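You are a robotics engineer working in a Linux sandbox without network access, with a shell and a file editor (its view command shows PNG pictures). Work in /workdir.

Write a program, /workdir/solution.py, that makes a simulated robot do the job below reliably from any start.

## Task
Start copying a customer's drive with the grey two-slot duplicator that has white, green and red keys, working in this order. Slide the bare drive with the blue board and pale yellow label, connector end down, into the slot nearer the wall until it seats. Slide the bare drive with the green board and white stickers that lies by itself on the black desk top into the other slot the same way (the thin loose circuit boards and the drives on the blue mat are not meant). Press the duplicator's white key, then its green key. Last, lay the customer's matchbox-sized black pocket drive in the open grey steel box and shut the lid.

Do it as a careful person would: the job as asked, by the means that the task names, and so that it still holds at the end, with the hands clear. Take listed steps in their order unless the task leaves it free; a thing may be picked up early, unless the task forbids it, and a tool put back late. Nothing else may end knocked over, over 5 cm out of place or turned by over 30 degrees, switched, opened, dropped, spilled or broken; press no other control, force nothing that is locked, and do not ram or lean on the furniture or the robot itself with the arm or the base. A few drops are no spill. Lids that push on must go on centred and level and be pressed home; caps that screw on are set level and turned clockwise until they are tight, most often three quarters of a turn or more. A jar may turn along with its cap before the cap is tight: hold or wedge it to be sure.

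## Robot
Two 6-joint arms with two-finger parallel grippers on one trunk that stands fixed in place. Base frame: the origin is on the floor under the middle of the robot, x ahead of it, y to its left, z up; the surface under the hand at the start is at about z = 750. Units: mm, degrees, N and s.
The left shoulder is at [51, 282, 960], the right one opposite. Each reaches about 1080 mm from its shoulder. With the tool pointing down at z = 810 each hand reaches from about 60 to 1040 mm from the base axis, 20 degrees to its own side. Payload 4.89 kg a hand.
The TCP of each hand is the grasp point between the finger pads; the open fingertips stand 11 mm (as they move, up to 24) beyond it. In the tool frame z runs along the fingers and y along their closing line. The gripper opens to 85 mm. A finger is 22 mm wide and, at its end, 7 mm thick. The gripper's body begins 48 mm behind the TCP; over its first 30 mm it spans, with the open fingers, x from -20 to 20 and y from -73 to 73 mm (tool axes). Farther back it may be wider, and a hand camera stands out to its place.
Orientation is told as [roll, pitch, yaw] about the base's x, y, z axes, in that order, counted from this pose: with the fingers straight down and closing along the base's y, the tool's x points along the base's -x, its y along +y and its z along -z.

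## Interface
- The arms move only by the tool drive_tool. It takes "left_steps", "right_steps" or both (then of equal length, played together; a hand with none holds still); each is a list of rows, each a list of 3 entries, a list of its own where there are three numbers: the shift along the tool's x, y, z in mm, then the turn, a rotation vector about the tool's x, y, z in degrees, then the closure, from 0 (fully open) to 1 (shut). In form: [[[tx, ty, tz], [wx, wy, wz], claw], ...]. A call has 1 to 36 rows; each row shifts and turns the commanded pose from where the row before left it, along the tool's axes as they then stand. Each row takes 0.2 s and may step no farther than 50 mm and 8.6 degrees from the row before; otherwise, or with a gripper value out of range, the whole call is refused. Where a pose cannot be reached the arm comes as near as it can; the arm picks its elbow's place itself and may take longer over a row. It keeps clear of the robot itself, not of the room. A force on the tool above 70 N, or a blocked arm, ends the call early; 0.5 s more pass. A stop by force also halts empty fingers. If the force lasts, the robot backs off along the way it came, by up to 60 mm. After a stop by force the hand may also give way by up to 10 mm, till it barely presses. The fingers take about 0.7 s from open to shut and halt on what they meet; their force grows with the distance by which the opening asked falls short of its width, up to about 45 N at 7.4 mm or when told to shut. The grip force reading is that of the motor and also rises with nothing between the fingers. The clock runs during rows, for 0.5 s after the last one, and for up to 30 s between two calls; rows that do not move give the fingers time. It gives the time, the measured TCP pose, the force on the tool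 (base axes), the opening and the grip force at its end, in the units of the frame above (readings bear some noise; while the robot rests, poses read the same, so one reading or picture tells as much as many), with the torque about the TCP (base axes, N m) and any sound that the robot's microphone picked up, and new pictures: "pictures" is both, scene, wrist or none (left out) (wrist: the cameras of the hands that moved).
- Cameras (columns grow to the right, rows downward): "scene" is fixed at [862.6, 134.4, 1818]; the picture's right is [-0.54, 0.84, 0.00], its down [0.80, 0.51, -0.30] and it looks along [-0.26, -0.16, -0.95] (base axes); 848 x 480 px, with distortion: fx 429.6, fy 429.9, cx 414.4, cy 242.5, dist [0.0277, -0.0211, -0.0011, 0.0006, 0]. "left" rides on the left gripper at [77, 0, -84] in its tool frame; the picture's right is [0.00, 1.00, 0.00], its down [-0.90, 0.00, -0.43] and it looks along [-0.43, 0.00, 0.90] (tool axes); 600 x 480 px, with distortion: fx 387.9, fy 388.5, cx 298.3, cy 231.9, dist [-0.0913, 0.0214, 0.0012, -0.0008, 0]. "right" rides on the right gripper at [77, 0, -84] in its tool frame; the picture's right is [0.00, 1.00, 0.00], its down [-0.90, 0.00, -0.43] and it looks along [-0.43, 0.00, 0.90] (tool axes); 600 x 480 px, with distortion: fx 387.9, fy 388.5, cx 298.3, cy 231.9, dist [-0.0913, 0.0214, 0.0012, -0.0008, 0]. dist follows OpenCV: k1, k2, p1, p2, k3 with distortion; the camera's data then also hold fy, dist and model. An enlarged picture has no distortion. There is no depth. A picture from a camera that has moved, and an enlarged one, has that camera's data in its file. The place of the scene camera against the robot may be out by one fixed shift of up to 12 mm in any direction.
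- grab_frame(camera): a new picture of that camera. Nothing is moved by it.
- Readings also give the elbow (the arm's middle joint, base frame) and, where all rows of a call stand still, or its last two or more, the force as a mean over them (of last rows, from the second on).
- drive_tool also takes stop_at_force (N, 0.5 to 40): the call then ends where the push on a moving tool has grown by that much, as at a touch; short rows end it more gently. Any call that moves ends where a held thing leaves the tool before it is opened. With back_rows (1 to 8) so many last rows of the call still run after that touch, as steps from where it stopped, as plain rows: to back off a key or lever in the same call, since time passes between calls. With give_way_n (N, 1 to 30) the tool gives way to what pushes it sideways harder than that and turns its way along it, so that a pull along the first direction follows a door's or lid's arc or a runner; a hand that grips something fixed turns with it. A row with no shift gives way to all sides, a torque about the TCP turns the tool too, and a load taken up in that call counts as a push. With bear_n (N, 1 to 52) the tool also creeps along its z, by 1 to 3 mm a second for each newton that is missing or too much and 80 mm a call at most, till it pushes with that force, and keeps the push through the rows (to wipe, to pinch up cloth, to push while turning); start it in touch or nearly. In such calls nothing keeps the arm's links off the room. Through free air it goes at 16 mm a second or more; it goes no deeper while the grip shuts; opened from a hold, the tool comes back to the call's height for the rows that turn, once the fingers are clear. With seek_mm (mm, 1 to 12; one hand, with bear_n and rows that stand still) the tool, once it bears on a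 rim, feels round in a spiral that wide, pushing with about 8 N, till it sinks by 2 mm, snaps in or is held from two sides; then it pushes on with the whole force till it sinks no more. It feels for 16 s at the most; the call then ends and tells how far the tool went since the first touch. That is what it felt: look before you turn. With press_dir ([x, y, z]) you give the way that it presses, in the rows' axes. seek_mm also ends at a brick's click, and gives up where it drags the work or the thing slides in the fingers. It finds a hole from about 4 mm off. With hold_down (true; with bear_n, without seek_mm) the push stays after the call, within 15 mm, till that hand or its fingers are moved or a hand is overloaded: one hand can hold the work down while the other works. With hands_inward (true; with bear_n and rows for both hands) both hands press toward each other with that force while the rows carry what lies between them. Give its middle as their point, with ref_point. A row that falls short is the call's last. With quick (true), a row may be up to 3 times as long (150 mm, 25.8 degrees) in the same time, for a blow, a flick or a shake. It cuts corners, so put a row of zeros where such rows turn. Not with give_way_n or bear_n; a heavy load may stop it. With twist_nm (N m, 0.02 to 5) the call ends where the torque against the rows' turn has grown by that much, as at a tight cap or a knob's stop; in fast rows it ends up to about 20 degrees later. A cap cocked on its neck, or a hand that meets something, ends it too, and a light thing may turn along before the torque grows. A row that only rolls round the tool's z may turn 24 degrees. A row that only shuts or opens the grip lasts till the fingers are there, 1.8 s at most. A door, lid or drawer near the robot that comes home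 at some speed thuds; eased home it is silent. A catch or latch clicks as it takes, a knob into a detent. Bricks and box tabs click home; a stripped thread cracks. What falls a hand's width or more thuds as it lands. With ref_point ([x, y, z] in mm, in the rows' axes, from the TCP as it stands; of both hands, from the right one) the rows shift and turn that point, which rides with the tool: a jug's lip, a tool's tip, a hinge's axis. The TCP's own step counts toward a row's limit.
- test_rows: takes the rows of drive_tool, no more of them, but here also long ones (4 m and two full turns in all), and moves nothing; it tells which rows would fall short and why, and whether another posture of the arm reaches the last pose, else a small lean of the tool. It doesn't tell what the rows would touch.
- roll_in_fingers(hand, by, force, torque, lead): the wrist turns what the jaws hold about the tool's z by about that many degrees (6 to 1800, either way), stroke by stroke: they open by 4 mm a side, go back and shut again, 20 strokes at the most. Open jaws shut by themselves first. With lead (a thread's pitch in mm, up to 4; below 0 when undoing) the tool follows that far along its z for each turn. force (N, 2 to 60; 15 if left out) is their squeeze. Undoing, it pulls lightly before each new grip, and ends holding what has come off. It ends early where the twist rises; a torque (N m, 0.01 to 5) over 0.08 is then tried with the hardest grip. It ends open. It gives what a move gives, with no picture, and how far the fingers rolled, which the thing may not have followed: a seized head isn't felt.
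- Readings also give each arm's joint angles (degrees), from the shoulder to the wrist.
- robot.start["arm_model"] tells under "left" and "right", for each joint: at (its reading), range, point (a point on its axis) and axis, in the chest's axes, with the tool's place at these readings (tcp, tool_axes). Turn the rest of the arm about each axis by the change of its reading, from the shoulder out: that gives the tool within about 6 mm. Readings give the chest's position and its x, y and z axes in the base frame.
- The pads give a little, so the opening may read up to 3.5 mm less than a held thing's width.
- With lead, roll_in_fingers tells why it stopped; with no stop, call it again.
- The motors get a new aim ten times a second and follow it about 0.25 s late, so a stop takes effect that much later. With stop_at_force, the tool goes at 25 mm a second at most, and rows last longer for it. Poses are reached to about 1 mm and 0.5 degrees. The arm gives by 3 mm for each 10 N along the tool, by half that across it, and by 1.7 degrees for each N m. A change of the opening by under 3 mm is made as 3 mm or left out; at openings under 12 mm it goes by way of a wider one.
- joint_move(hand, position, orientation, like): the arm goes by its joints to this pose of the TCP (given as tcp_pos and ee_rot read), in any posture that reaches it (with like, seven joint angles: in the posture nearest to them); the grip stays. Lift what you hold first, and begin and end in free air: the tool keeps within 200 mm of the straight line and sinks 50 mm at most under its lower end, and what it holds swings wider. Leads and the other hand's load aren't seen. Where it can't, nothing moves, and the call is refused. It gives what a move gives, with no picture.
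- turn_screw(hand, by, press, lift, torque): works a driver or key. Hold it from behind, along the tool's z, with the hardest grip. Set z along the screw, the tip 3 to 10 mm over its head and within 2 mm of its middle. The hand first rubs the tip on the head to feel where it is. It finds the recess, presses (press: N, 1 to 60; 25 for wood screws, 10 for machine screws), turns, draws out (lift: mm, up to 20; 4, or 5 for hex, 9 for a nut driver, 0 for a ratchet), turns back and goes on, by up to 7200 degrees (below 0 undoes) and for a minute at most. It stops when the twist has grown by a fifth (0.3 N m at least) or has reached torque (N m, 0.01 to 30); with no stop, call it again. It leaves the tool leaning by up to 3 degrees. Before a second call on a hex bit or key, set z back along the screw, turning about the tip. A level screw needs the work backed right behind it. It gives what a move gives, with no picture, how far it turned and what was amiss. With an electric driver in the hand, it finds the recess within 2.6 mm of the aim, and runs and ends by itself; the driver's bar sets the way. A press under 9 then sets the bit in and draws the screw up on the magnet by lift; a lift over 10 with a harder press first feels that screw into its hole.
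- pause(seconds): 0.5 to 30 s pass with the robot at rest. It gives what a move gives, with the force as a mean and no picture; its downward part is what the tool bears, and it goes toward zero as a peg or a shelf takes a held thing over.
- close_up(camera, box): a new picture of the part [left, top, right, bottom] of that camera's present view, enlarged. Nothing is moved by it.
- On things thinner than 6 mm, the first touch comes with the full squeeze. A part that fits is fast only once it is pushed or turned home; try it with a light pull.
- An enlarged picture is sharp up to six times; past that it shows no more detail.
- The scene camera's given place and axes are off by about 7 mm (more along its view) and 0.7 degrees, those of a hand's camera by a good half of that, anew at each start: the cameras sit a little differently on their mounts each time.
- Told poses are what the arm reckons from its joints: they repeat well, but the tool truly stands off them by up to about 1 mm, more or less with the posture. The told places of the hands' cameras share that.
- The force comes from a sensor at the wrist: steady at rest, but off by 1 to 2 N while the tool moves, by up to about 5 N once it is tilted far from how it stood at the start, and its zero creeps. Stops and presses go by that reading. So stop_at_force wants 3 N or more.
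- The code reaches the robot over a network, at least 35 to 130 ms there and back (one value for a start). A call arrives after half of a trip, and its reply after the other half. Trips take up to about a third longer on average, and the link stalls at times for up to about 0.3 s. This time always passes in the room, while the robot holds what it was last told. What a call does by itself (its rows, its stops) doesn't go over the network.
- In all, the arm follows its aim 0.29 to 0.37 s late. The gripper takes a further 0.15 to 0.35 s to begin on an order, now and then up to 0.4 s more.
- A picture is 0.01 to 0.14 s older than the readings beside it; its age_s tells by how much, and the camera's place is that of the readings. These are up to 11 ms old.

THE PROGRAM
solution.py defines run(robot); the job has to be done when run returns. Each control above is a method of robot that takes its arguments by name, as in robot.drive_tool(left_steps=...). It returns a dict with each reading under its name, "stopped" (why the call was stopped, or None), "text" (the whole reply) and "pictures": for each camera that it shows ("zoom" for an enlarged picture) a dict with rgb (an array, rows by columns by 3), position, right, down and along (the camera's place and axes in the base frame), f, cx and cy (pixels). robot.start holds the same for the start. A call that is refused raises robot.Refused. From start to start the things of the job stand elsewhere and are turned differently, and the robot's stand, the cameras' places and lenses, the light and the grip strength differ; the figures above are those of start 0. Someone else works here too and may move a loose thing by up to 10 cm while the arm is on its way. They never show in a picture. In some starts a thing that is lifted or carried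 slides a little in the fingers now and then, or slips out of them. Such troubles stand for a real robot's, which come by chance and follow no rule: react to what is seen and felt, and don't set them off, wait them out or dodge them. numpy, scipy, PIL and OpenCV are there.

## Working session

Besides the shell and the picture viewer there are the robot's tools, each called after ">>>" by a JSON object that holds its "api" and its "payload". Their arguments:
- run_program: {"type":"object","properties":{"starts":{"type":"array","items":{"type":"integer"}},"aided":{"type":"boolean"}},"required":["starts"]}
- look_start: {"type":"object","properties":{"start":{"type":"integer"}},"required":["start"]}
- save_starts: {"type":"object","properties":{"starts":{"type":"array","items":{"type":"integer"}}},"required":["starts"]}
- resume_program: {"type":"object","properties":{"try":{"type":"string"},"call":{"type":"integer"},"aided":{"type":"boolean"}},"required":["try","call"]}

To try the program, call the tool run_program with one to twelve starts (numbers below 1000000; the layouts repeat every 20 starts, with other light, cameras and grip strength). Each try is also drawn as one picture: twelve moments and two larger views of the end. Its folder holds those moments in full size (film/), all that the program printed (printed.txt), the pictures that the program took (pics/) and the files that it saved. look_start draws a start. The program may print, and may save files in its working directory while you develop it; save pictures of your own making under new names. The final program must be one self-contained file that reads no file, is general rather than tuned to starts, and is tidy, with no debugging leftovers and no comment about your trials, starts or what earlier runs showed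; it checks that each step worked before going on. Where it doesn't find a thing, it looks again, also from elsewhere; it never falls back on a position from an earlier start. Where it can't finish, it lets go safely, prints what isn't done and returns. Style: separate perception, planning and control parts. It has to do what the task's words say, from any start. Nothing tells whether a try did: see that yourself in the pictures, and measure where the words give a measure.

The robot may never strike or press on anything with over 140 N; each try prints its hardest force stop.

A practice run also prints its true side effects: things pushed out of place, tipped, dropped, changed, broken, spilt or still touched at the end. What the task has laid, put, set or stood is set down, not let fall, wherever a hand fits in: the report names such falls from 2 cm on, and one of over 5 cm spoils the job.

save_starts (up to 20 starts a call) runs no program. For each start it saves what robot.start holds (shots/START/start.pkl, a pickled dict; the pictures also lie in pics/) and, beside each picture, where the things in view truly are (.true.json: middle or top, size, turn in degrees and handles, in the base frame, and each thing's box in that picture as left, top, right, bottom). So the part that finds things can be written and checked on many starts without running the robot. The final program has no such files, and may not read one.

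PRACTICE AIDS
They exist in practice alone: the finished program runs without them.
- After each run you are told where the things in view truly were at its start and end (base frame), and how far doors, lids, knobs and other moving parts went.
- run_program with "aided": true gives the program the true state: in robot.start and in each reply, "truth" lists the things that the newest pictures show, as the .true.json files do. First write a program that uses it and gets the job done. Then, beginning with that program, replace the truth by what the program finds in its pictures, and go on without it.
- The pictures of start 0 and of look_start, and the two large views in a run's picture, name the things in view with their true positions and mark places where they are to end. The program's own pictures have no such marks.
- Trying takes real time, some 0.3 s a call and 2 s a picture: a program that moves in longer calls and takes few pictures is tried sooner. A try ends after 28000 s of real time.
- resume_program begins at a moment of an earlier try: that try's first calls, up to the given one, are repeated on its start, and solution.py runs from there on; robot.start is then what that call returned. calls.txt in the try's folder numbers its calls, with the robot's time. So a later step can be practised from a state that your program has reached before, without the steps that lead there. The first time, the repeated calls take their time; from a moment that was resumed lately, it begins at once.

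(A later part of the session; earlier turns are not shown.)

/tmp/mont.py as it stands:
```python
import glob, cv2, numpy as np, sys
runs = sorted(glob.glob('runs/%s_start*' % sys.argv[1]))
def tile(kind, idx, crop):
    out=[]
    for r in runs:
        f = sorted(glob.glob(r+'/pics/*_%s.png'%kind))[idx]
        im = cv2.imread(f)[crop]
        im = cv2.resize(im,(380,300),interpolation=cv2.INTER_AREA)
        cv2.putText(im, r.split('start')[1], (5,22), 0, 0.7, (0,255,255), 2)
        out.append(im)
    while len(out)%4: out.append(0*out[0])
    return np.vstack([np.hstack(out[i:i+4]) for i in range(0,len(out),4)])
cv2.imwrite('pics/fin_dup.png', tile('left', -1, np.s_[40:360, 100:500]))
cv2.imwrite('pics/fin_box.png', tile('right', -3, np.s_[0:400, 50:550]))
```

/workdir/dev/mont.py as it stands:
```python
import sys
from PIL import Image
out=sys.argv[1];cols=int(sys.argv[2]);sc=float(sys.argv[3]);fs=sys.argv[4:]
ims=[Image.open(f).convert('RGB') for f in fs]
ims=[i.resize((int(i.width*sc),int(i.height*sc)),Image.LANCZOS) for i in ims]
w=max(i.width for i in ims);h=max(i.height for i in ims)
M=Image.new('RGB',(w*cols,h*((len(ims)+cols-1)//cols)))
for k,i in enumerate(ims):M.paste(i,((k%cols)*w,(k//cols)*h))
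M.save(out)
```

View /workdir/pics/fin_dup.png

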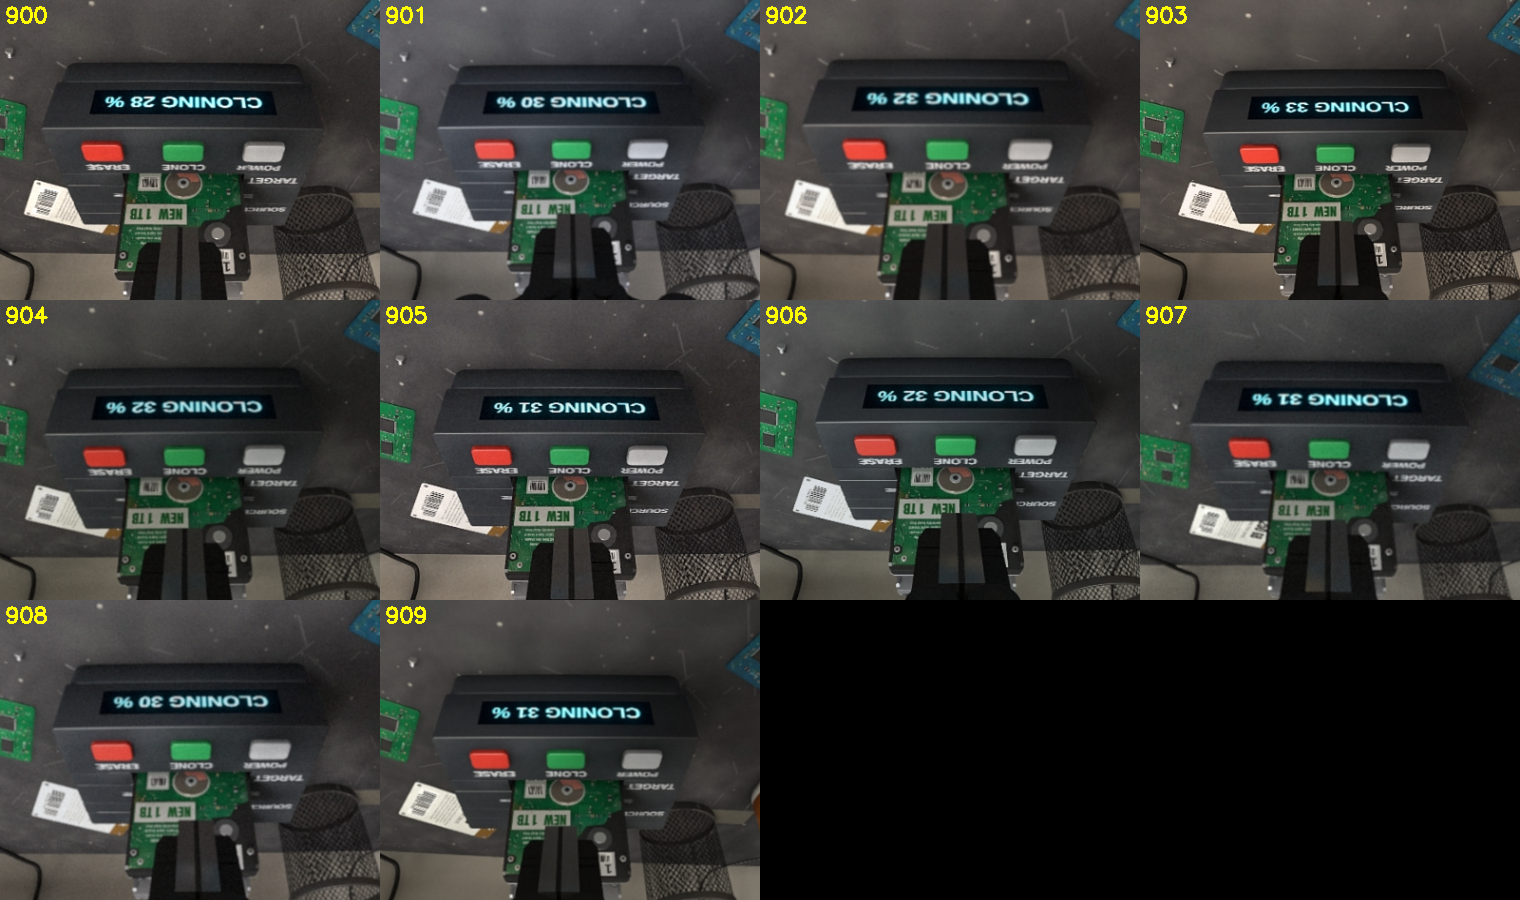

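View /workdir/pics/fin_box.png

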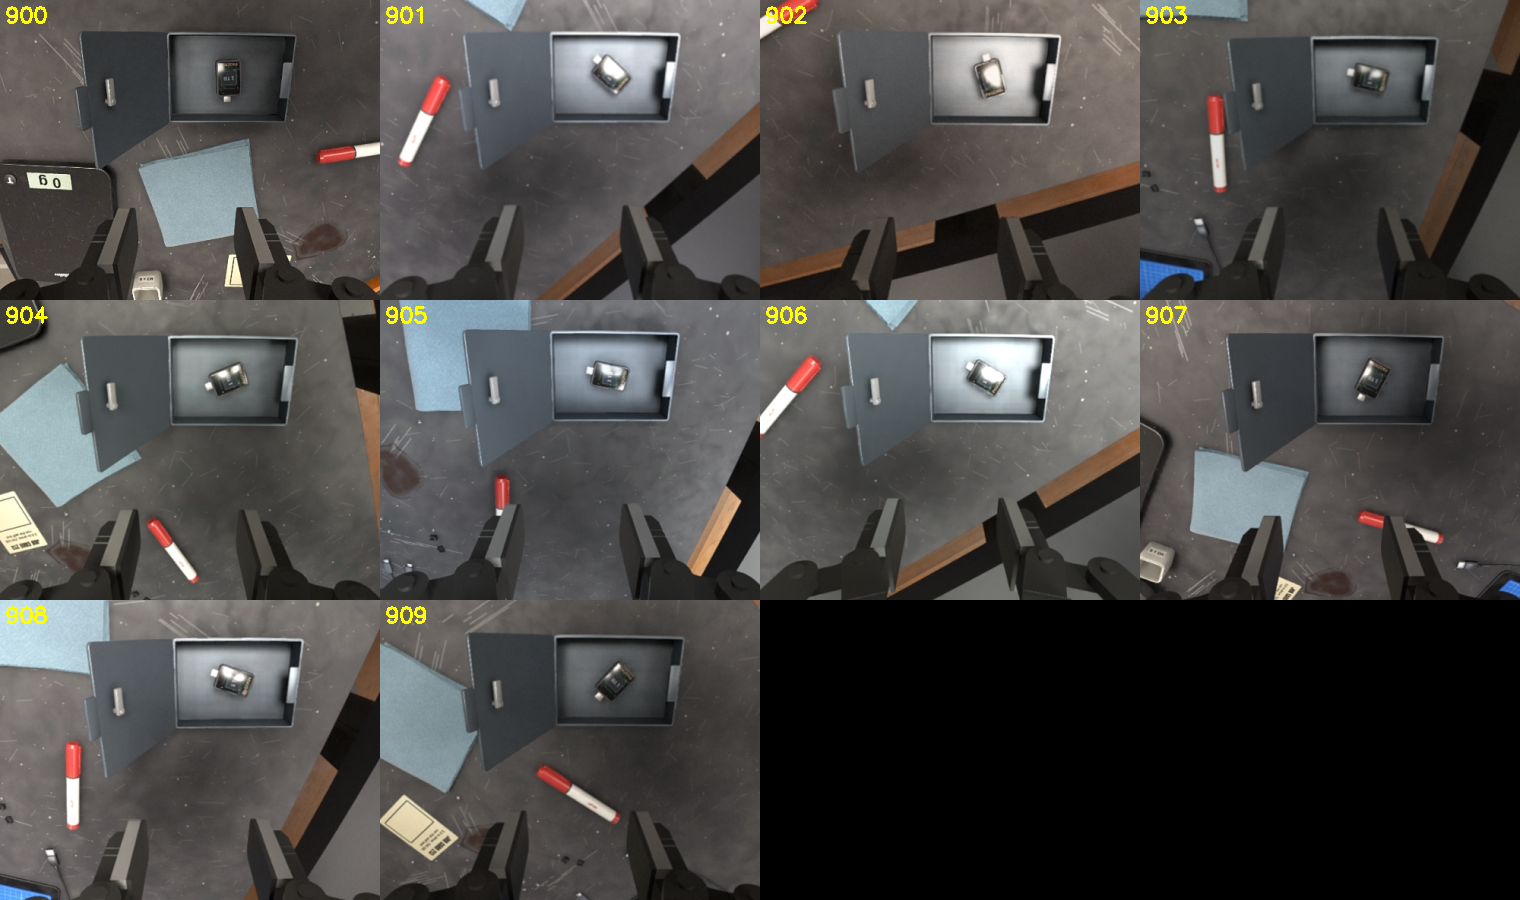

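>>> {"api": "run_program", "payload": {"starts": [910,911,912,913,914,915,916,917,918,919]}}

```text
start 910: the program ran to its end; ended at 419 s after 235 calls; force stops 0; side effects: none; picture: runs/057_start910/film.png
truly, at the start (base frame, mm): old customer drive middle [850.0, 100.0, 755.0], turned 90.0 degrees; duplicator's source bay top [1048.0, 100.0, 772.0], turned -90.0 degrees; new blank drive middle [690.0, 140.0, 755.0], turned 90.0 degrees; duplicator's target bay top [1014.0, 100.0, 772.0], turned -90.0 degrees; duplicator power key middle [985.0, 144.0, 809.0], slid to -0.0 (shut 0.0, open 2.0); duplicator clone key middle [985.0, 100.0, 809.0], slid to -0.0 (shut 0.0, open 2.0); small pocket drive middle [854.0, -90.0, 755.0], turned -90.0 degrees; steel drive box top [379.0, -79.0, 753.0], turned -129.0 degrees; steel box lid middle [448.0, -135.0, 854.0], turned to 110.0 degrees (shut 0.0, open 110.0); box lock screw middle [455.0, -146.0, 898.0], turned to -0.0 degrees (shut 0.0, open 90.0); black adapter plug middle [545.0, 294.0, 754.0], turned -160.0 degrees; black rubber bumper middle [620.0, 230.0, 753.0], turned -60.0 degrees; free grey cable end middle [677.0, 295.0, 753.0], turned 172.0 degrees; black rubber bumper middle [632.0, 208.0, 753.0], turned 10.0 degrees; second grey cable end middle [712.0, 295.0, 753.0], turned -170.0 degrees; mouse menu button middle [625.0, 472.0, 787.0], slid to -0.0 (shut 0.0, open 1.0)
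truly, at the end (base frame, mm): old customer drive middle [1047.0, 100.0, 822.0], turned -90.0 degrees; duplicator's source bay top [1048.0, 100.0, 772.0], turned -90.0 degrees; new blank drive middle [1012.0, 100.0, 822.0], turned -90.0 degrees; duplicator's target bay top [1014.0, 100.0, 772.0], turned -90.0 degrees; duplicator power key middle [985.0, 144.0, 809.0], slid to -0.0 (shut 0.0, open 2.0); duplicator clone key middle [985.0, 100.0, 809.0], slid to -0.0 (shut 0.0, open 2.0); small pocket drive middle [379.0, -75.0, 757.0], turned -90.0 degrees; steel drive box top [380.0, -80.0, 753.0], turned -129.0 degrees; steel box lid middle [371.0, -73.0, 786.0], turned to -0.0 degrees (shut 0.0, open 110.0); kitchen scale tare button middle [533.0, -349.0, 769.0], slid to -0.0 (shut 0.0, open 2.0); black adapter plug middle [545.0, 294.0, 754.0], turned -160.0 degrees; kitchen scale middle [625.0, -305.0, 759.0], turned -97.0 degrees
truly, parts that move: duplicator power key slides from 0 (shut) to 2 (open) mm: -0 at the start, -0 to 2 on the way, -0 at the end; duplicator clone key slides from 0 (shut) to 2 (open) mm: -0 at the start, -0 to 1.8 on the way, -0 at the end; steel box lid turns from 0 (shut) to 110 (open) degrees: 110 at the start, -0 to 110 on the way, -0 at the end; box lock screw turns from 0 (shut) to 90 (open) degrees: -0 at the start, -0 to -0 on the way, 0 at the end; mouse menu button slides from 0 (shut) to 1 (open) mm: -0 at the start, -0 to -0 on the way, -0 at the end; mouse wheel turns from 0 (shut) to 360 (open) degrees: 0 at the start, 0 to 0 on the way, 0 at the end; kitchen scale tare button slides from 0 (shut) to 2 (open) mm: -0 at the start, -0 to -0 on the way, -0 at the end; mouse main button slides from 0 (shut) to 1 (open)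 mm: -0 at the start, -0 to -0 on the way, -0 at the end
Setback while trying to seat the blue drive in the far slot: the blue drive is not to be seen where it was
All steps are done.

start 911: the program ran to its end; ended at 435 s after 237 calls; force stops 0; side effects: none; picture: runs/057_start911/film.png
truly, at the start (base frame, mm): old customer drive middle [850.0, 0.0, 755.0], turned 90.0 degrees; duplicator's source bay top [1029.0, -13.0, 772.0], turned -95.0 degrees; new blank drive middle [690.0, 40.0, 755.0], turned 90.0 degrees; duplicator's target bay top [995.0, -10.0, 772.0], turned -95.0 degrees; duplicator power key middle [970.0, 37.0, 809.0], slid to -0.0 (shut 0.0, open 2.0); duplicator clone key middle [966.0, -7.0, 809.0], slid to -0.0 (shut 0.0, open 2.0); small pocket drive middle [854.0, -190.0, 755.0], turned -90.0 degrees; steel drive box top [336.0, -131.0, 753.0], turned -122.0 degrees; steel box lid middle [411.0, -177.0, 854.0], turned to 110.0 degrees (shut 0.0, open 110.0); box lock screw middle [420.0, -188.0, 898.0], turned to -0.0 degrees (shut 0.0, open 90.0); monitor power button middle [807.0, 361.0, 971.0], slid to -0.0 (shut 0.0, open 1.0); mouse menu button middle [625.0, 372.0, 787.0], slid to -0.0 (shut 0.0, open 1.0); mouse wheel middle [627.0, 384.0, 783.0], turned to 0.0 degrees (shut 0.0, open 360.0); mouse main button middle [624.0, 396.0, 787.0], slid to -0.0 (shut 0.0, open 1.0); black wireless mouse middle [599.0, 382.0, 772.0], turned -86.0 degrees; black adapter plug middle [545.0, 194.0, 754.0], turned -160.0 degrees
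truly, at the end (base frame, mm): old customer drive middle [1028.0, -12.0, 822.0], turned -95.0 degrees; duplicator's source bay top [1029.0, -13.0, 772.0], turned -95.0 degrees; new blank drive middle [994.0, -10.0, 822.0], turned -95.0 degrees; duplicator's target bay top [995.0, -10.0, 772.0], turned -95.0 degrees; duplicator power key middle [970.0, 37.0, 809.0], slid to -0.0 (shut 0.0, open 2.0); duplicator clone key middle [966.0, -7.0, 809.0], slid to -0.0 (shut 0.0, open 2.0); steel drive box top [336.0, -131.0, 753.0], turned -122.0 degrees; steel box lid middle [327.0, -125.0, 786.0], turned to -0.0 degrees (shut 0.0, open 110.0); kitchen scale tare button middle [533.0, -449.0, 769.0], slid to -0.0 (shut 0.0, open 2.0); keyboard right arrow key middle [564.0, 478.0, 771.0], slid to -0.0 (shut 0.0, open 3.0); keyboard down arrow key middle [564.0, 497.0, 771.0], slid to -0.0 (shut 0.0, open 3.0); keyboard page down key middle [583.0, 478.0, 772.0], slid to -0.0 (shut 0.0, open 3.0); keyboard left arrow key middle [564.0, 517.0, 771.0], slid to -0.0 (shut 0.0, open 3.0); mouse main button middle [624.0, 396.0, 787.0], slid to -0.0 (shut 0.0, open 1.0); keyboard up arrow key middle [583.0, 497.0, 772.0], slid to -0.0 (shut 0.0, open 3.0); mouse menu button middle [625.0, 372.0, 787.0], slid to -0.0 (shut 0.0, open 1.0)
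truly, parts that move: duplicator power key slides from 0 (shut) to 2 (open) mm: -0 at the start, -0 to 1.8 on the way, -0 at the end; duplicator clone key slides from 0 (shut) to 2 (open) mm: -0 at the start, -0 to 2 on the way, -0 at the end; steel box lid turns from 0 (shut) to 110 (open) degrees: 110 at the start, -0 to 110 on the way, -0 at the end; box lock screw turns from 0 (shut) to 90 (open) degrees: -0 at the start, -0 to -0 on the way, 0 at the end; monitor power button slides from 0 (shut) to 1 (open) mm: -0 at the start, -0 to -0 on the way, -0 at the end; mouse menu button slides from 0 (shut) to 1 (open) mm: -0 at the start, -0 to -0 on the way, -0 at the end; mouse wheel turns from 0 (shut) to 360 (open) degrees: 0 at the start, 0 to 0 on the way, 0 at the end; mouse main button slides from 0 (shut) to 1 (open) mm: -0 at the start, -0 to -0 on the way, -0 at the end
Setback while trying to lay the pocket drive in the box: the pocket drive slipped out of the fingers
All steps are done.

start 912: the program ran to its end; ended at 440 s after 247 calls; force stops 0; side effects: none; picture: runs/057_start912/film.png
truly, at the start (base frame, mm): old customer drive middle [850.0, 50.0, 755.0], turned 90.0 degrees; duplicator's source bay top [1048.0, 50.0, 772.0], turned -90.0 degrees; new blank drive middle [690.0, 90.0, 755.0], turned 90.0 degrees; duplicator's target bay top [1014.0, 50.0, 772.0], turned -90.0 degrees; duplicator power key middle [985.0, 94.0, 809.0], slid to -0.0 (shut 0.0, open 2.0); duplicator clone key middle [985.0, 50.0, 809.0], slid to -0.0 (shut 0.0, open 2.0); small pocket drive middle [854.0, -140.0, 755.0], turned -90.0 degrees; steel drive box top [379.0, -39.0, 753.0], turned -37.0 degrees; steel box lid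 middle [432.0, 31.0, 854.0], turned to 110.0 degrees (shut 0.0, open 110.0); box lock screw middle [443.0, 39.0, 898.0], turned to -0.0 degrees (shut 0.0, open 90.0); kitchen scale middle [625.0, -355.0, 759.0], turned -97.0 degrees; rubber stamp middle [810.0, -415.0, 788.0], turned -85.0 degrees; kitchen scale tare button middle [533.0, -399.0, 769.0], slid to -0.0 (shut 0.0, open 2.0); white screw pot middle [750.0, -235.0, 770.0], turned -90.0 degrees; spare screw middle [750.0, -228.0, 755.0], turned -84.0 degrees; spare screw middle [760.0, -228.0, 755.0], turned -89.0 degrees
truly, at the end (base frame, mm): old customer drive middle [1047.0, 50.0, 822.0], turned -90.0 degrees; duplicator's source bay top [1048.0, 50.0, 772.0], turned -90.0 degrees; new blank drive middle [1014.0, 49.0, 822.0], turned -89.0 degrees; duplicator power key middle [985.0, 94.0, 809.0], slid to -0.0 (shut 0.0, open 2.0); duplicator clone key middle [985.0, 50.0, 809.0], slid to -0.0 (shut 0.0, open 2.0); steel drive box top [379.0, -39.0, 753.0], turned -37.0 degrees; steel box lid middle [373.0, -47.0, 786.0], turned to -0.0 degrees (shut 0.0, open 110.0); kitchen scale tare button middle [533.0, -399.0, 769.0], slid to -0.0 (shut 0.0, open 2.0); mouse main button middle [624.0, 446.0, 787.0], slid to -0.0 (shut 0.0, open 1.0); mouse menu button middle [625.0, 422.0, 787.0], slid to -0.0 (shut 0.0, open 1.0); keyboard right arrow key middle [564.0, 528.0, 771.0], slid to -0.0 (shut 0.0, open 3.0); black wireless mouse middle [599.0, 432.0, 772.0], turned -86.0 degrees; keyboard down arrow key middle [564.0, 547.0, 771.0], slid to -0.0 (shut 0.0, open 3.0); keyboard page down key middle [583.0, 528.0, 772.0], slid to -0.0 (shut 0.0, open 3.0); keyboard up arrow key middle [583.0, 547.0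, 772.0], slid to -0.0 (shut 0.0, open 3.0); keyboard left arrow key middle [564.0, 567.0, 771.0], slid to -0.0 (shut 0.0, open 3.0)
truly, parts that move: duplicator power key slides from 0 (shut) to 2 (open) mm: -0 at the start, -0 to 1.9 on the way, -0 at the end; duplicator clone key slides from 0 (shut) to 2 (open) mm: -0 at the start, -0 to 1.7 on the way, -0 at the end; steel box lid turns from 0 (shut) to 110 (open) degrees: 110 at the start, -0 to 110 on the way, -0 at the end; box lock screw turns from 0 (shut) to 90 (open) degrees: -0 at the start, -0 to -0 on the way, 0 at the end; kitchen scale tare button slides from 0 (shut) to 2 (open) mm: -0 at the start, -0 to -0 on the way, -0 at the end; mouse main button slides from 0 (shut) to 1 (open) mm: -0 at the start, -0 to -0 on the way, -0 at the end; mouse menu button slides from 0 (shut) to 1 (open) mm: -0 at the start, -0 to -0 on the way, -0 at the end; keyboard right arrow key slides from 0 (shut) to 3 (open) mm: -0 at the start, -0 to -0 on the way, -0 at the end
All steps are done.

start 913: the program ran to its end; ended at 472 s after 241 calls; force stops 0; side effects: none; picture: runs/057_start913/film.png
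truly, at the start (base frame, mm): old customer drive middle [850.0, 100.0, 755.0], turned 90.0 degrees; duplicator's source bay top [1048.0, 100.0, 772.0], turned -90.0 degrees; new blank drive middle [690.0, 140.0, 755.0], turned 90.0 degrees; duplicator's target bay top [1014.0, 100.0, 772.0], turned -90.0 degrees; duplicator power key middle [985.0, 144.0, 809.0], slid to -0.0 (shut 0.0, open 2.0); duplicator clone key middle [985.0, 100.0, 809.0], slid to -0.0 (shut 0.0, open 2.0); small pocket drive middle [854.0, -90.0, 755.0], turned -90.0 degrees; steel drive box top [414.0, 21.0, 753.0], turned -101.0 degrees; steel box lid middle [501.0, 4.0, 854.0], turned to 110.0 degrees (shut 0.0, open 110.0); box lock screw middle [512.0, -3.0, 898.0], turned to -0.0 degrees (shut 0.0, open 90.0); free grey cable end middle [677.0, 295.0, 753.0], turned 172.0 degrees; second grey cable end middle [712.0, 295.0, 753.0], turned -170.0 degrees; black rubber bumper middle [620.0, 230.0, 753.0], turned -60.0 degrees; black rubber bumper middle [632.0, 208.0, 753.0], turned 10.0 degrees; black adapter plug middle [545.0, 294.0, 754.0], turned -160.0 degrees; amber tape roll middle [825.0, 240.0, 759.0], turned -90.0 degrees
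truly, at the end (base frame, mm): old customer drive middle [1047.0, 101.0, 822.0], turned -90.0 degrees; duplicator's source bay top [1048.0, 100.0, 772.0], turned -90.0 degrees; new blank drive middle [1013.0, 100.0, 822.0], turned -90.0 degrees; duplicator's target bay top [1014.0, 100.0, 772.0], turned -90.0 degrees; duplicator power key middle [985.0, 144.0, 809.0], slid to -0.0 (shut 0.0, open 2.0); duplicator clone key middle [985.0, 100.0, 809.0], slid to -0.0 (shut 0.0, open 2.0); steel drive box top [415.0, 21.0, 753.0], turned -101.0 degrees; steel box lid middle [404.0, 22.0, 786.0], turned to -0.0 degrees (shut 0.0, open 110.0); kitchen scale tare button middle [533.0, -349.0, 769.0], slid to -0.0 (shut 0.0, open 2.0); mouse menu button middle [625.0, 472.0, 787.0], slid to -0.0 (shut 0.0, open 1.0); mouse main button middle [624.0, 496.0, 787.0], slid to -0.0 (shut 0.0, open 1.0); black wireless mouse middle [599.0, 482.0, 772.0], turned -86.0 degrees; black adapter plug middle [545.0, 294.0, 754.0], turned -160.0 degrees; keyboard right arrow key middle [564.0, 578.0, 771.0], slid to -0.0 (shut 0.0, open 3.0); keyboard page down key middle [583.0, 578.0, 772.0], slid to -0.0 (shut 0.0, open 3.0); keyboard down arrow key middle [564.0, 597.0, 771.0], slid to -0.0 (shut 0.0, open 3.0)
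truly, parts that move: duplicator power key slides from 0 (shut) to 2 (open) mm: -0 at the start, -0 to 1.9 on the way, -0 at the end; duplicator clone key slides from 0 (shut) to 2 (open) mm: -0 at the start, -0 to 2 on the way, -0 at the end; steel box lid turns from 0 (shut) to 110 (open) degrees: 110 at the start, -0 to 110 on the way, -0 at the end; box lock screw turns from 0 (shut) to 90 (open) degrees: -0 at the start, -0 to -0 on the way, 0 at the end; mouse menu button slides from 0 (shut) to 1 (open) mm: -0 at the start, -0 to -0 on the way, -0 at the end; kitchen scale tare button slides from 0 (shut) to 2 (open) mm: -0 at the start, -0 to -0 on the way, -0 at the end; mouse main button slides from 0 (shut) to 1 (open) mm: -0 at the start, -0 to -0 on the way, -0 at the end; mouse wheel turns from 0 (shut) to 360 (open) degrees: 0 at the start, 0 to 0 on the way, 0 at the end
All steps are done.

start 914: the program ran to its end; ended at 494 s after 270 calls; force stops 0; side effects: none; picture: runs/057_start914/film.png
truly, at the start (base frame, mm): old customer drive middle [850.0, 50.0, 755.0], turned 90.0 degrees; duplicator's source bay top [1048.0, 50.0, 772.0], turned -90.0 degrees; new blank drive middle [690.0, 90.0, 755.0], turned 90.0 degrees; duplicator's target bay top [1014.0, 50.0, 772.0], turned -90.0 degrees; duplicator power key middle [985.0, 94.0, 809.0], slid to -0.0 (shut 0.0, open 2.0); duplicator clone key middle [985.0, 50.0, 809.0], slid to -0.0 (shut 0.0, open 2.0); small pocket drive middle [854.0, -140.0, 755.0], turned -90.0 degrees; steel drive box top [397.0, -207.0, 753.0], turned -19.0 degrees; steel box lid middle [426.0, -124.0, 854.0], turned to 110.0 degrees (shut 0.0, open 110.0); kitchen scale tare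 button middle [533.0, -399.0, 769.0], slid to -0.0 (shut 0.0, open 2.0); kitchen scale middle [625.0, -355.0, 759.0], turned -97.0 degrees; mouse menu button middle [625.0, 422.0, 787.0], slid to -0.0 (shut 0.0, open 1.0); free grey cable end middle [677.0, 245.0, 753.0], turned 172.0 degrees; mouse wheel middle [627.0, 434.0, 783.0], turned to 0.0 degrees (shut 0.0, open 360.0); mouse main button middle [624.0, 446.0, 787.0], slid to -0.0 (shut 0.0, open 1.0); second grey cable end middle [712.0, 245.0, 753.0], turned -170.0 degrees
truly, at the end (base frame, mm): old customer drive middle [1048.0, 49.0, 822.0], turned -90.0 degrees; duplicator's source bay top [1048.0, 50.0, 772.0], turned -90.0 degrees; new blank drive middle [1013.0, 50.0, 822.0], turned -90.0 degrees; duplicator power key middle [985.0, 94.0, 809.0], slid to -0.0 (shut 0.0, open 2.0); duplicator clone key middle [985.0, 50.0, 809.0], slid to -0.0 (shut 0.0, open 2.0); steel drive box top [397.0, -207.0, 753.0], turned -19.0 degrees; steel box lid middle [394.0, -216.0, 786.0], turned to -0.0 degrees (shut 0.0, open 110.0); kitchen scale tare button middle [533.0, -399.0, 769.0], slid to -0.0 (shut 0.0, open 2.0); box lock screw middle [383.0, -261.0, 783.0], turned to 0.0 degrees (shut 0.0, open 90.0); mouse main button middle [624.0, 446.0, 787.0], slid to -0.0 (shut 0.0, open 1.0); mouse menu button middle [625.0, 422.0, 787.0], slid to -0.0 (shut 0.0, open 1.0); keyboard right arrow key middle [564.0, 528.0, 771.0], slid to -0.0 (shut 0.0, open 3.0); black wireless mouse middle [599.0, 432.0, 772.0], turned -86.0 degrees; keyboard down arrow key middle [564.0, 547.0, 771.0], slid to -0.0 (shut 0.0, open 3.0); keyboard page down key middle [583.0, 528.0, 772.0], slid to -0.0 (shut 0.0, open 3.0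); keyboard up arrow key middle [583.0, 547.0, 772.0], slid to -0.0 (shut 0.0, open 3.0)
truly, parts that move: duplicator power key slides from 0 (shut) to 2 (open) mm: -0 at the start, -0 to 1.9 on the way, -0 at the end; duplicator clone key slides from 0 (shut) to 2 (open) mm: -0 at the start, -0 to 1.9 on the way, -0 at the end; steel box lid turns from 0 (shut) to 110 (open) degrees: 110 at the start, -0 to 110 on the way, -0 at the end; kitchen scale tare button slides from 0 (shut) to 2 (open) mm: -0 at the start, -0 to -0 on the way, -0 at the end; mouse menu button slides from 0 (shut) to 1 (open) mm: -0 at the start, -0 to -0 on the way, -0 at the end; mouse wheel turns from 0 (shut) to 360 (open) degrees: 0 at the start, 0 to 0 on the way, 0 at the end; mouse main button slides from 0 (shut) to 1 (open) mm: -0 at the start, -0 to -0 on the way, -0 at the end; keyboard right arrow key slides from 0 (shut) to 3 (open) mm: -0 at the start, -0 to -0 on the way, -0 at the end
Setback while trying to seat the blue drive in the far slot: the blue drive is not to be seen where it was
Setback while trying to lay the pocket drive in the box: the pocket drive slipped out of the fingers
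All steps are done.

start 915: the program ran to its end; ended at 373 s after 220 calls; force stops 0; side effects: none; picture: runs/057_start915/film.png
truly, at the start (base frame, mm): old customer drive middle [850.0, 50.0, 755.0], turned 90.0 degrees; duplicator's source bay top [1048.0, 50.0, 772.0], turned -90.0 degrees; new blank drive middle [690.0, 90.0, 755.0], turned 90.0 degrees; duplicator's target bay top [1014.0, 50.0, 772.0], turned -90.0 degrees; duplicator power key middle [985.0, 94.0, 809.0], slid to -0.0 (shut 0.0, open 2.0); duplicator clone key middle [985.0, 50.0, 809.0], slid to -0.0 (shut 0.0, open 2.0); small pocket drive middle [854.0, -140.0, 755.0], turned -90.0 degrees; steel drive box top [422.0, -157.0, 753.0], turned -154.0 degrees; steel box lid middle [460.0, -237.0, 854.0], turned to 110.0 degrees (shut 0.0, open 110.0); box lock screw middle [462.0, -251.0, 898.0], turned to -0.0 degrees (shut 0.0, open 90.0); kitchen scale middle [625.0, -355.0, 759.0], turned -97.0 degrees; kitchen scale tare button middle [533.0, -399.0, 769.0], slid to -0.0 (shut 0.0, open 2.0); rubber stamp middle [810.0, -415.0, 788.0], turned -85.0 degrees; white screw pot middle [750.0, -235.0, 770.0], turned -90.0 degrees; spare screw middle [760.0, -228.0, 755.0], turned -89.0 degrees; steel parts dish middle [875.0, -275.0, 771.0], turned -90.0 degrees
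truly, at the end (base frame, mm): old customer drive middle [1047.0, 50.0, 822.0], turned -90.0 degrees; new blank drive middle [1014.0, 50.0, 822.0], turned -90.0 degrees; duplicator's target bay top [1014.0, 50.0, 772.0], turned -90.0 degrees; duplicator power key middle [985.0, 94.0, 809.0], slid to -0.0 (shut 0.0, open 2.0); duplicator clone key middle [985.0, 50.0, 809.0], slid to -0.0 (shut 0.0, open 2.0); small pocket drive middle [423.0, -152.0, 757.0], turned -91.0 degrees; steel drive box top [422.0, -158.0, 753.0], turned -154.0 degrees; steel box lid middle [418.0, -148.0, 786.0], turned to -0.0 degrees (shut 0.0, open 110.0); kitchen scale tare button middle [533.0, -399.0, 769.0], slid to -0.0 (shut 0.0, open 2.0); kitchen scale middle [625.0, -355.0, 759.0], turned -97.0 degrees; black adapter plug middle [545.0, 244.0, 754.0], turned -160.0 degrees; steel drive box middle [419.0, -151.0, 767.0], turned -154.0 degrees
truly, parts that move: duplicator power key slides from 0 (shut) to 2 (open) mm: -0 at the start, -0 to 1.8 on the way, -0 at the end; duplicator clone key slides from 0 (shut) to 2 (open) mm: -0 at the start, -0 to 1.9 on the way, -0 at the end; steel box lid turns from 0 (shut) to 110 (open) degrees: 110 at the start, -0 to 110 on the way, -0 at the end; box lock screw turns from 0 (shut) to 90 (open) degrees: -0 at the start, -0 to -0 on the way, 0 at the end; kitchen scale tare button slides from 0 (shut) to 2 (open) mm: -0 at the start, -0 to -0 on the way, -0 at the end; mouse main button slides from 0 (shut) to 1 (open) mm: -0 at the start, -0 to -0 on the way, -0 at the end; mouse menu button slides from 0 (shut) to 1 (open) mm: -0 at the start, -0 to -0 on the way, -0 at the end; keyboard right arrow key slides from 0 (shut) to 3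 (open) mm: -0 at the start, -0 to -0 on the way, -0 at the end
All steps are done.

start 916: the program ran to its end; ended at 429 s after 247 calls; force stops 0; side effects: none; picture: runs/057_start916/film.png
truly, at the start (base frame, mm): old customer drive middle [850.0, 50.0, 755.0], turned 90.0 degrees; duplicator's source bay top [1048.0, 50.0, 772.0], turned -90.0 degrees; new blank drive middle [690.0, 90.0, 755.0], turned 90.0 degrees; duplicator's target bay top [1014.0, 50.0, 772.0], turned -90.0 degrees; duplicator power key middle [985.0, 94.0, 809.0], slid to -0.0 (shut 0.0, open 2.0); duplicator clone key middle [985.0, 50.0, 809.0], slid to -0.0 (shut 0.0, open 2.0); small pocket drive middle [854.0, -140.0, 755.0], turned -90.0 degrees; steel drive box top [373.0, -11.0, 753.0], turned -97.0 degrees; steel box lid middle [461.0, -22.0, 854.0], turned to 110.0 degrees (shut 0.0, open 110.0); box lock screw middle [473.0, -28.0, 898.0], turned to -0.0 degrees (shut 0.0, open 90.0); folded blue wiping cloth middle [590.0, -135.0, 753.0], its own corners [[503.0, -71.0, 751.0], [503.0, -78.0, 753.0], [507.0, -76.0, 754.0], [511.0, -73.0, 756.0]], 27% lying open; kitchen scale middle [625.0, -355.0, 759.0], turned -97.0 degrees; kitchen scale tare button middle [533.0, -399.0, 769.0], slid to -0.0 (shut 0.0, open 2.0); white screw pot middle [750.0, -235.0, 770.0], turned -90.0 degrees; black adapter plug middle [545.0, 244.0, 754.0], turned -160.0 degrees; steel drive box middle [366.0, -10.0, 767.0], turned -97.0 degrees
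truly, at the end (base frame, mm): old customer drive middle [1047.0, 50.0, 822.0], turned -90.0 degrees; new blank drive middle [1013.0, 49.0, 822.0], turned -90.0 degrees; duplicator's target bay top [1014.0, 50.0, 772.0], turned -90.0 degrees; duplicator power key middle [985.0, 94.0, 809.0], slid to -0.0 (shut 0.0, open 2.0); duplicator clone key middle [985.0, 50.0, 809.0], slid to -0.0 (shut 0.0, open 2.0); steel drive box top [373.0, -11.0, 753.0], turned -97.0 degrees; steel box lid middle [363.0, -10.0, 786.0], turned to -0.0 degrees (shut 0.0, open 110.0); kitchen scale tare button middle [533.0, -399.0, 769.0], slid to -0.0 (shut 0.0, open 2.0); mouse menu button middle [625.0, 422.0, 787.0], slid to -0.0 (shut 0.0, open 1.0); mouse main button middle [624.0, 446.0, 787.0], slid to -0.0 (shut 0.0, open 1.0); keyboard right arrow key middle [564.0, 528.0, 771.0], slid to -0.0 (shut 0.0, open 3.0); black wireless mouse middle [599.0, 432.0, 772.0], turned -86.0 degrees; keyboard down arrow key middle [564.0, 547.0, 771.0], slid to -0.0 (shut 0.0, open 3.0); keyboard page down key middle [583.0, 528.0, 772.0], slid to -0.0 (shut 0.0, open 3.0); keyboard up arrow key middle [583.0, 547.0, 772.0], slid to -0.0 (shut 0.0, open 3.0); keyboard left arrow key middle [564.0, 567.0, 771.0], slid to -0.0 (shut 0.0, open 3.0)
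truly, parts that move: duplicator power key slides from 0 (shut) to 2 (open) mm: -0 at the start, -0 to 1.9 on the way, -0 at the end; duplicator clone key slides from 0 (shut) to 2 (open) mm: -0 at the start, -0 to 1.8 on the way, -0 at the end; steel box lid turns from 0 (shut) to 110 (open) degrees: 110 at the start, -0 to 110 on the way, -0 at the end; box lock screw turns from 0 (shut) to 90 (open) degrees: -0 at the start, -0 to -0 on the way, 0 at the end; kitchen scale tare button slides from 0 (shut) to 2 (open) mm: -0 at the start, -0 to -0 on the way, -0 at the end; mouse main button slides from 0 (shut) to 1 (open) mm: -0 at the start, -0 to -0 on the way, -0 at the end; mouse menu button slides from 0 (shut) to 1 (open) mm: -0 at the start, -0 to -0 on the way, -0 at the end; keyboard right arrow key slides from 0 (shut) to 3 (open) mm: -0 at the start, -0 to -0 on the way, -0 at the end
Setback while trying to seat the blue drive in the far slot: the blue drive is not to be seen where it was
All steps are done.

start 917: the program ran to its end; ended at 366 s after 209 calls; force stops 0; side effects: none; picture: runs/057_start917/film.png
truly, at the start (base frame, mm): old customer drive middle [850.0, 0.0, 755.0], turned 90.0 degrees; duplicator's source bay top [1034.0, -22.0, 772.0], turned -101.0 degrees; new blank drive middle [690.0, 40.0, 755.0], turned 90.0 degrees; duplicator's target bay top [1000.0, -15.0, 772.0], turned -101.0 degrees; duplicator power key middle [980.0, 34.0, 809.0], slid to -0.0 (shut 0.0, open 2.0); duplicator clone key middle [972.0, -9.0, 809.0], slid to -0.0 (shut 0.0, open 2.0); small pocket drive middle [854.0, -190.0, 755.0], turned -90.0 degrees; steel drive box top [393.0, -34.0, 753.0], turned -132.0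 degrees; steel box lid middle [459.0, -93.0, 854.0], turned to 110.0 degrees (shut 0.0, open 110.0); black adapter plug middle [545.0, 194.0, 754.0], turned -160.0 degrees; box lock screw middle [465.0, -105.0, 898.0], turned to -0.0 degrees (shut 0.0, open 90.0); black rubber bumper middle [620.0, 130.0, 753.0], turned -60.0 degrees; black rubber bumper middle [632.0, 108.0, 753.0], turned 10.0 degrees; marker pen middle [525.0, 40.0, 759.0], turned -84.0 degrees; kitchen scale middle [625.0, -405.0, 759.0], turned -97.0 degrees; free grey cable end middle [677.0, 195.0, 753.0], turned 172.0 degrees
truly, at the end (base frame, mm): old customer drive middle [1033.0, -21.0, 822.0], turned -101.0 degrees; new blank drive middle [999.0, -14.0, 822.0], turned -101.0 degrees; duplicator's target bay top [1000.0, -15.0, 772.0], turned -101.0 degrees; duplicator power key middle [980.0, 34.0, 809.0], slid to -0.0 (shut 0.0, open 2.0); duplicator clone key middle [972.0, -9.0, 809.0], slid to -0.0 (shut 0.0, open 2.0); steel drive box top [393.0, -34.0, 753.0], turned -132.0 degrees; steel box lid middle [385.0, -27.0, 786.0], turned to -0.0 degrees (shut 0.0, open 110.0); kitchen scale tare button middle [533.0, -449.0, 769.0], slid to -0.0 (shut 0.0, open 2.0); keyboard page down key middle [583.0, 478.0, 772.0], slid to -0.0 (shut 0.0, open 3.0); mouse main button middle [624.0, 396.0, 787.0], slid to -0.0 (shut 0.0, open 1.0); mouse menu button middle [625.0, 372.0, 787.0], slid to -0.0 (shut 0.0, open 1.0); black wireless mouse middle [599.0, 382.0, 772.0], turned -86.0 degrees; keyboard page up key middle [602.0, 478.0, 774.0], slid to -0.0 (shut 0.0, open 3.0); keyboard end key middle [621.0, 478.0, 775.0], slid to -0.0 (shut 0.0, open 3.0); keyboard backslash key middle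 [621.0, 502.0, 775.0], slid to -0.0 (shut 0.0, open 3.0); keyboard home key middle [640.0, 478.0, 777.0], slid to -0.0 (shut 0.0, open 3.0)
truly, parts that move: duplicator power key slides from 0 (shut) to 2 (open) mm: -0 at the start, -0 to 1.8 on the way, -0 at the end; duplicator clone key slides from 0 (shut) to 2 (open) mm: -0 at the start, -0 to 1.8 on the way, -0 at the end; steel box lid turns from 0 (shut) to 110 (open) degrees: 110 at the start, -0 to 110 on the way, -0 at the end; box lock screw turns from 0 (shut) to 90 (open) degrees: -0 at the start, -0 to -0 on the way, 0 at the end; kitchen scale tare button slides from 0 (shut) to 2 (open) mm: -0 at the start, -0 to -0 on the way, -0 at the end; keyboard right arrow key slides from 0 (shut) to 3 (open) mm: -0 at the start, -0 to -0 on the way, -0 at the end; keyboard down arrow key slides from 0 (shut) to 3 (open) mm: -0 at the start, -0 to -0 on the way, -0 at the end; keyboard page down key slides from 0 (shut) to 3 (open) mm: -0 at the start, -0 to -0 on the way, -0 at the end
All steps are done.

start 918: the program ran to its end; ended at 442 s after 244 calls; force stops 0; side effects: none; picture: runs/057_start918/film.png
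truly, at the start (base frame, mm): old customer drive middle [850.0, 100.0, 755.0], turned 90.0 degrees; duplicator's source bay top [1048.0, 100.0, 772.0], turned -90.0 degrees; new blank drive middle [690.0, 140.0, 755.0], turned 90.0 degrees; duplicator's target bay top [1014.0, 100.0, 772.0], turned -90.0 degrees; duplicator power key middle [985.0, 144.0, 809.0], slid to -0.0 (shut 0.0, open 2.0); duplicator clone key middle [985.0, 100.0, 809.0], slid to -0.0 (shut 0.0, open 2.0); small pocket drive middle [854.0, -90.0, 755.0], turned -90.0 degrees; steel drive box top [385.0, -64.0, 753.0], turned -12.0 degrees; steel box lid middle [403.0, 22.0, 854.0], turned to 110.0 degrees (shut 0.0, open 110.0); mouse menu button middle [625.0, 472.0, 787.0], slid to -0.0 (shut 0.0, open 1.0); free grey cable end middle [677.0, 295.0, 753.0], turned 172.0 degrees; black adapter plug middle [545.0, 294.0, 754.0], turned -160.0 degrees; black rubber bumper middle [620.0, 230.0, 753.0], turned -60.0 degrees; second grey cable end middle [712.0, 295.0, 753.0], turned -170.0 degrees; mouse wheel middle [627.0, 484.0, 783.0], turned to 0.0 degrees (shut 0.0, open 360.0); mouse main button middle [624.0, 496.0, 787.0], slid to -0.0 (shut 0.0, open 1.0)
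truly, at the end (base frame, mm): old customer drive middle [1047.0, 99.0, 822.0], turned -90.0 degrees; duplicator's source bay top [1048.0, 100.0, 772.0], turned -90.0 degrees; new blank drive middle [1013.0, 99.0, 822.0], turned -90.0 degrees; duplicator's target bay top [1014.0, 100.0, 772.0], turned -90.0 degrees; duplicator power key middle [985.0, 144.0, 809.0], slid to -0.0 (shut 0.0, open 2.0); duplicator clone key middle [985.0, 100.0, 809.0], slid to -0.0 (shut 0.0, open 2.0); steel drive box top [385.0, -64.0, 753.0], turned -12.0 degrees; steel box lid middle [383.0, -74.0, 786.0], turned to -0.0 degrees (shut 0.0, open 110.0); kitchen scale tare button middle [533.0, -349.0, 769.0], slid to -0.0 (shut 0.0, open 2.0); mouse menu button middle [625.0, 472.0, 787.0], slid to -0.0 (shut 0.0, open 1.0); mouse main button middle [624.0, 496.0, 787.0], slid to -0.0 (shut 0.0, open 1.0); black wireless mouse middle [599.0, 482.0, 772.0], turned -86.0 degrees; black adapter plug middle [545.0, 294.0, 754.0], turned -160.0 degrees; keyboard right arrow key middle [564.0, 578.0, 771.0], slid to -0.0 (shut 0.0, open 3.0); keyboard page down key middle [583.0, 578.0, 772.0], slid to -0.0 (shut 0.0, open 3.0); keyboard down arrow key middle [564.0, 597.0, 771.0], slid to -0.0 (shut 0.0, open 3.0)
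truly, parts that move: duplicator power key slides from 0 (shut) to 2 (open) mm: -0 at the start, -0 to 1.9 on the way, -0 at the end; duplicator clone key slides from 0 (shut) to 2 (open) mm: -0 at the start, -0 to 1.9 on the way, -0 at the end; steel box lid turns from 0 (shut) to 110 (open) degrees: 110 at the start, -0 to 110 on the way, -0 at the end; mouse menu button slides from 0 (shut) to 1 (open) mm: -0 at the start, -0 to -0 on the way, -0 at the end; mouse wheel turns from 0 (shut) to 360 (open) degrees: 0 at the start, 0 to 0 on the way, 0 at the end; mouse main button slides from 0 (shut) to 1 (open) mm: -0 at the start, -0 to -0 on the way, -0 at the end; kitchen scale tare button slides from 0 (shut) to 2 (open) mm: -0 at the start, -0 to -0 on the way, -0 at the end; keyboard right arrow key slides from 0 (shut) to 3 (open) mm: -0 at the start, -0 to -0 on the way, -0 at the end
Setback while trying to seat the green drive in the near slot: the green drive slipped out of the fingers
All steps are done.

start 919: the program ran to its end; ended at 387 s after 228 calls; force stops 0; side effects: none; picture: runs/057_start919/film.png
truly, at the start (base frame, mm): old customer drive middle [850.0, 150.0, 755.0], turned 90.0 degrees; duplicator's source bay top [1048.0, 150.0, 772.0], turned -90.0 degrees; new blank drive middle [690.0, 190.0, 755.0], turned 90.0 degrees; duplicator's target bay top [1014.0, 150.0, 772.0], turned -90.0 degrees; duplicator power key middle [985.0, 194.0, 809.0], slid to -0.0 (shut 0.0, open 2.0); duplicator clone key middle [985.0, 150.0, 809.0], slid to -0.0 (shut 0.0, open 2.0); small pocket drive middle [854.0, -40.0, 755.0], turned -90.0 degrees; steel drive box top [381.0, -156.0, 753.0], turned -64.0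 degrees; steel box lid middle [460.0, -117.0, 854.0], turned to 110.0 degrees (shut 0.0, open 110.0); box lock screw middle [474.0, -115.0, 898.0], turned to -0.0 degrees (shut 0.0, open 90.0); kitchen scale tare button middle [533.0, -299.0, 769.0], slid to -0.0 (shut 0.0, open 2.0); kitchen scale middle [625.0, -255.0, 759.0], turned -97.0 degrees; steel drive box middle [375.0, -159.0, 767.0], turned -64.0 degrees; marker pen middle [525.0, 190.0, 759.0], turned -84.0 degrees; folded blue wiping cloth middle [590.0, -35.0, 753.0], its own corners [[503.0, 29.0, 751.0], [503.0, 22.0, 753.0], [507.0, 24.0, 754.0], [511.0, 27.0, 756.0]], 27% lying open; black adapter plug middle [545.0, 344.0, 754.0], turned -160.0 degrees
truly, at the end (base frame, mm): old customer drive middle [1047.0, 150.0, 822.0], turned -90.0 degrees; duplicator's source bay top [1048.0, 150.0, 772.0], turned -90.0 degrees; new blank drive middle [1013.0, 150.0, 822.0], turned -90.0 degrees; duplicator's target bay top [1014.0, 150.0, 772.0], turned -90.0 degrees; duplicator power key middle [985.0, 194.0, 809.0], slid to -0.0 (shut 0.0, open 2.0); duplicator clone key middle [985.0, 150.0, 809.0], slid to -0.0 (shut 0.0, open 2.0); small pocket drive middle [352.0, -171.0, 757.0], turned -87.0 degrees; steel drive box top [382.0, -155.0, 753.0], turned -64.0 degrees; steel box lid middle [373.0, -160.0, 786.0], turned to -0.0 degrees (shut 0.0, open 110.0); kitchen scale tare button middle [533.0, -299.0, 769.0], slid to -0.0 (shut 0.0, open 2.0); black adapter plug middle [545.0, 344.0, 754.0], turned -160.0 degrees; box lock screw middle [334.0, -184.0, 783.0], turned to 0.0 degrees (shut 0.0, open 90.0); black rubber bumper middle [620.0, 280.0, 753.0], turned -60.0 degrees; marker pen middle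 [525.0, 190.0, 759.0], turned -84.0 degrees; kitchen scale middle [625.0, -255.0, 759.0], turned -97.0 degrees; steel drive box middle [376.0, -159.0, 767.0], turned -64.0 degrees
truly, parts that move: duplicator power key slides from 0 (shut) to 2 (open) mm: -0 at the start, -0 to 1.8 on the way, -0 at the end; duplicator clone key slides from 0 (shut) to 2 (open) mm: -0 at the start, -0 to 1.8 on the way, -0 at the end; steel box lid turns from 0 (shut) to 110 (open) degrees: 110 at the start, -0 to 110 on the way, -0 at the end; box lock screw turns from 0 (shut) to 90 (open) degrees: -0 at the start, -0 to -0 on the way, 0 at the end; kitchen scale tare button slides from 0 (shut) to 2 (open) mm: -0 at the start, -0 to -0 on the way, -0 at the end; mouse menu button slides from 0 (shut) to 1 (open) mm: -0 at the start, -0 to -0 on the way, -0 at the end; mouse main button slides from 0 (shut) to 1 (open) mm: -0 at the start, -0 to -0 on the way, -0 at the end; mouse wheel turns from 0 (shut) to 360 (open) degrees: 0 at the start, 0 to 0 on the way, 0 at the end
All steps are done.
```

```bash
cd /workdir && python /tmp/mont.py 057; cmp solution.py dev/final_v9.py && echo "solution.py is the tested file"; for s in 056_start901 057_start911 057_start914 057_start919; do echo $s right pics: $(ls runs/$s/pics/*_right.png | wc -l); done
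```

```text
solution.py is the tested file
056_start901 right pics: 22
057_start911 right pics: 22
057_start914 right pics: 22
057_start919 right pics: 17
```

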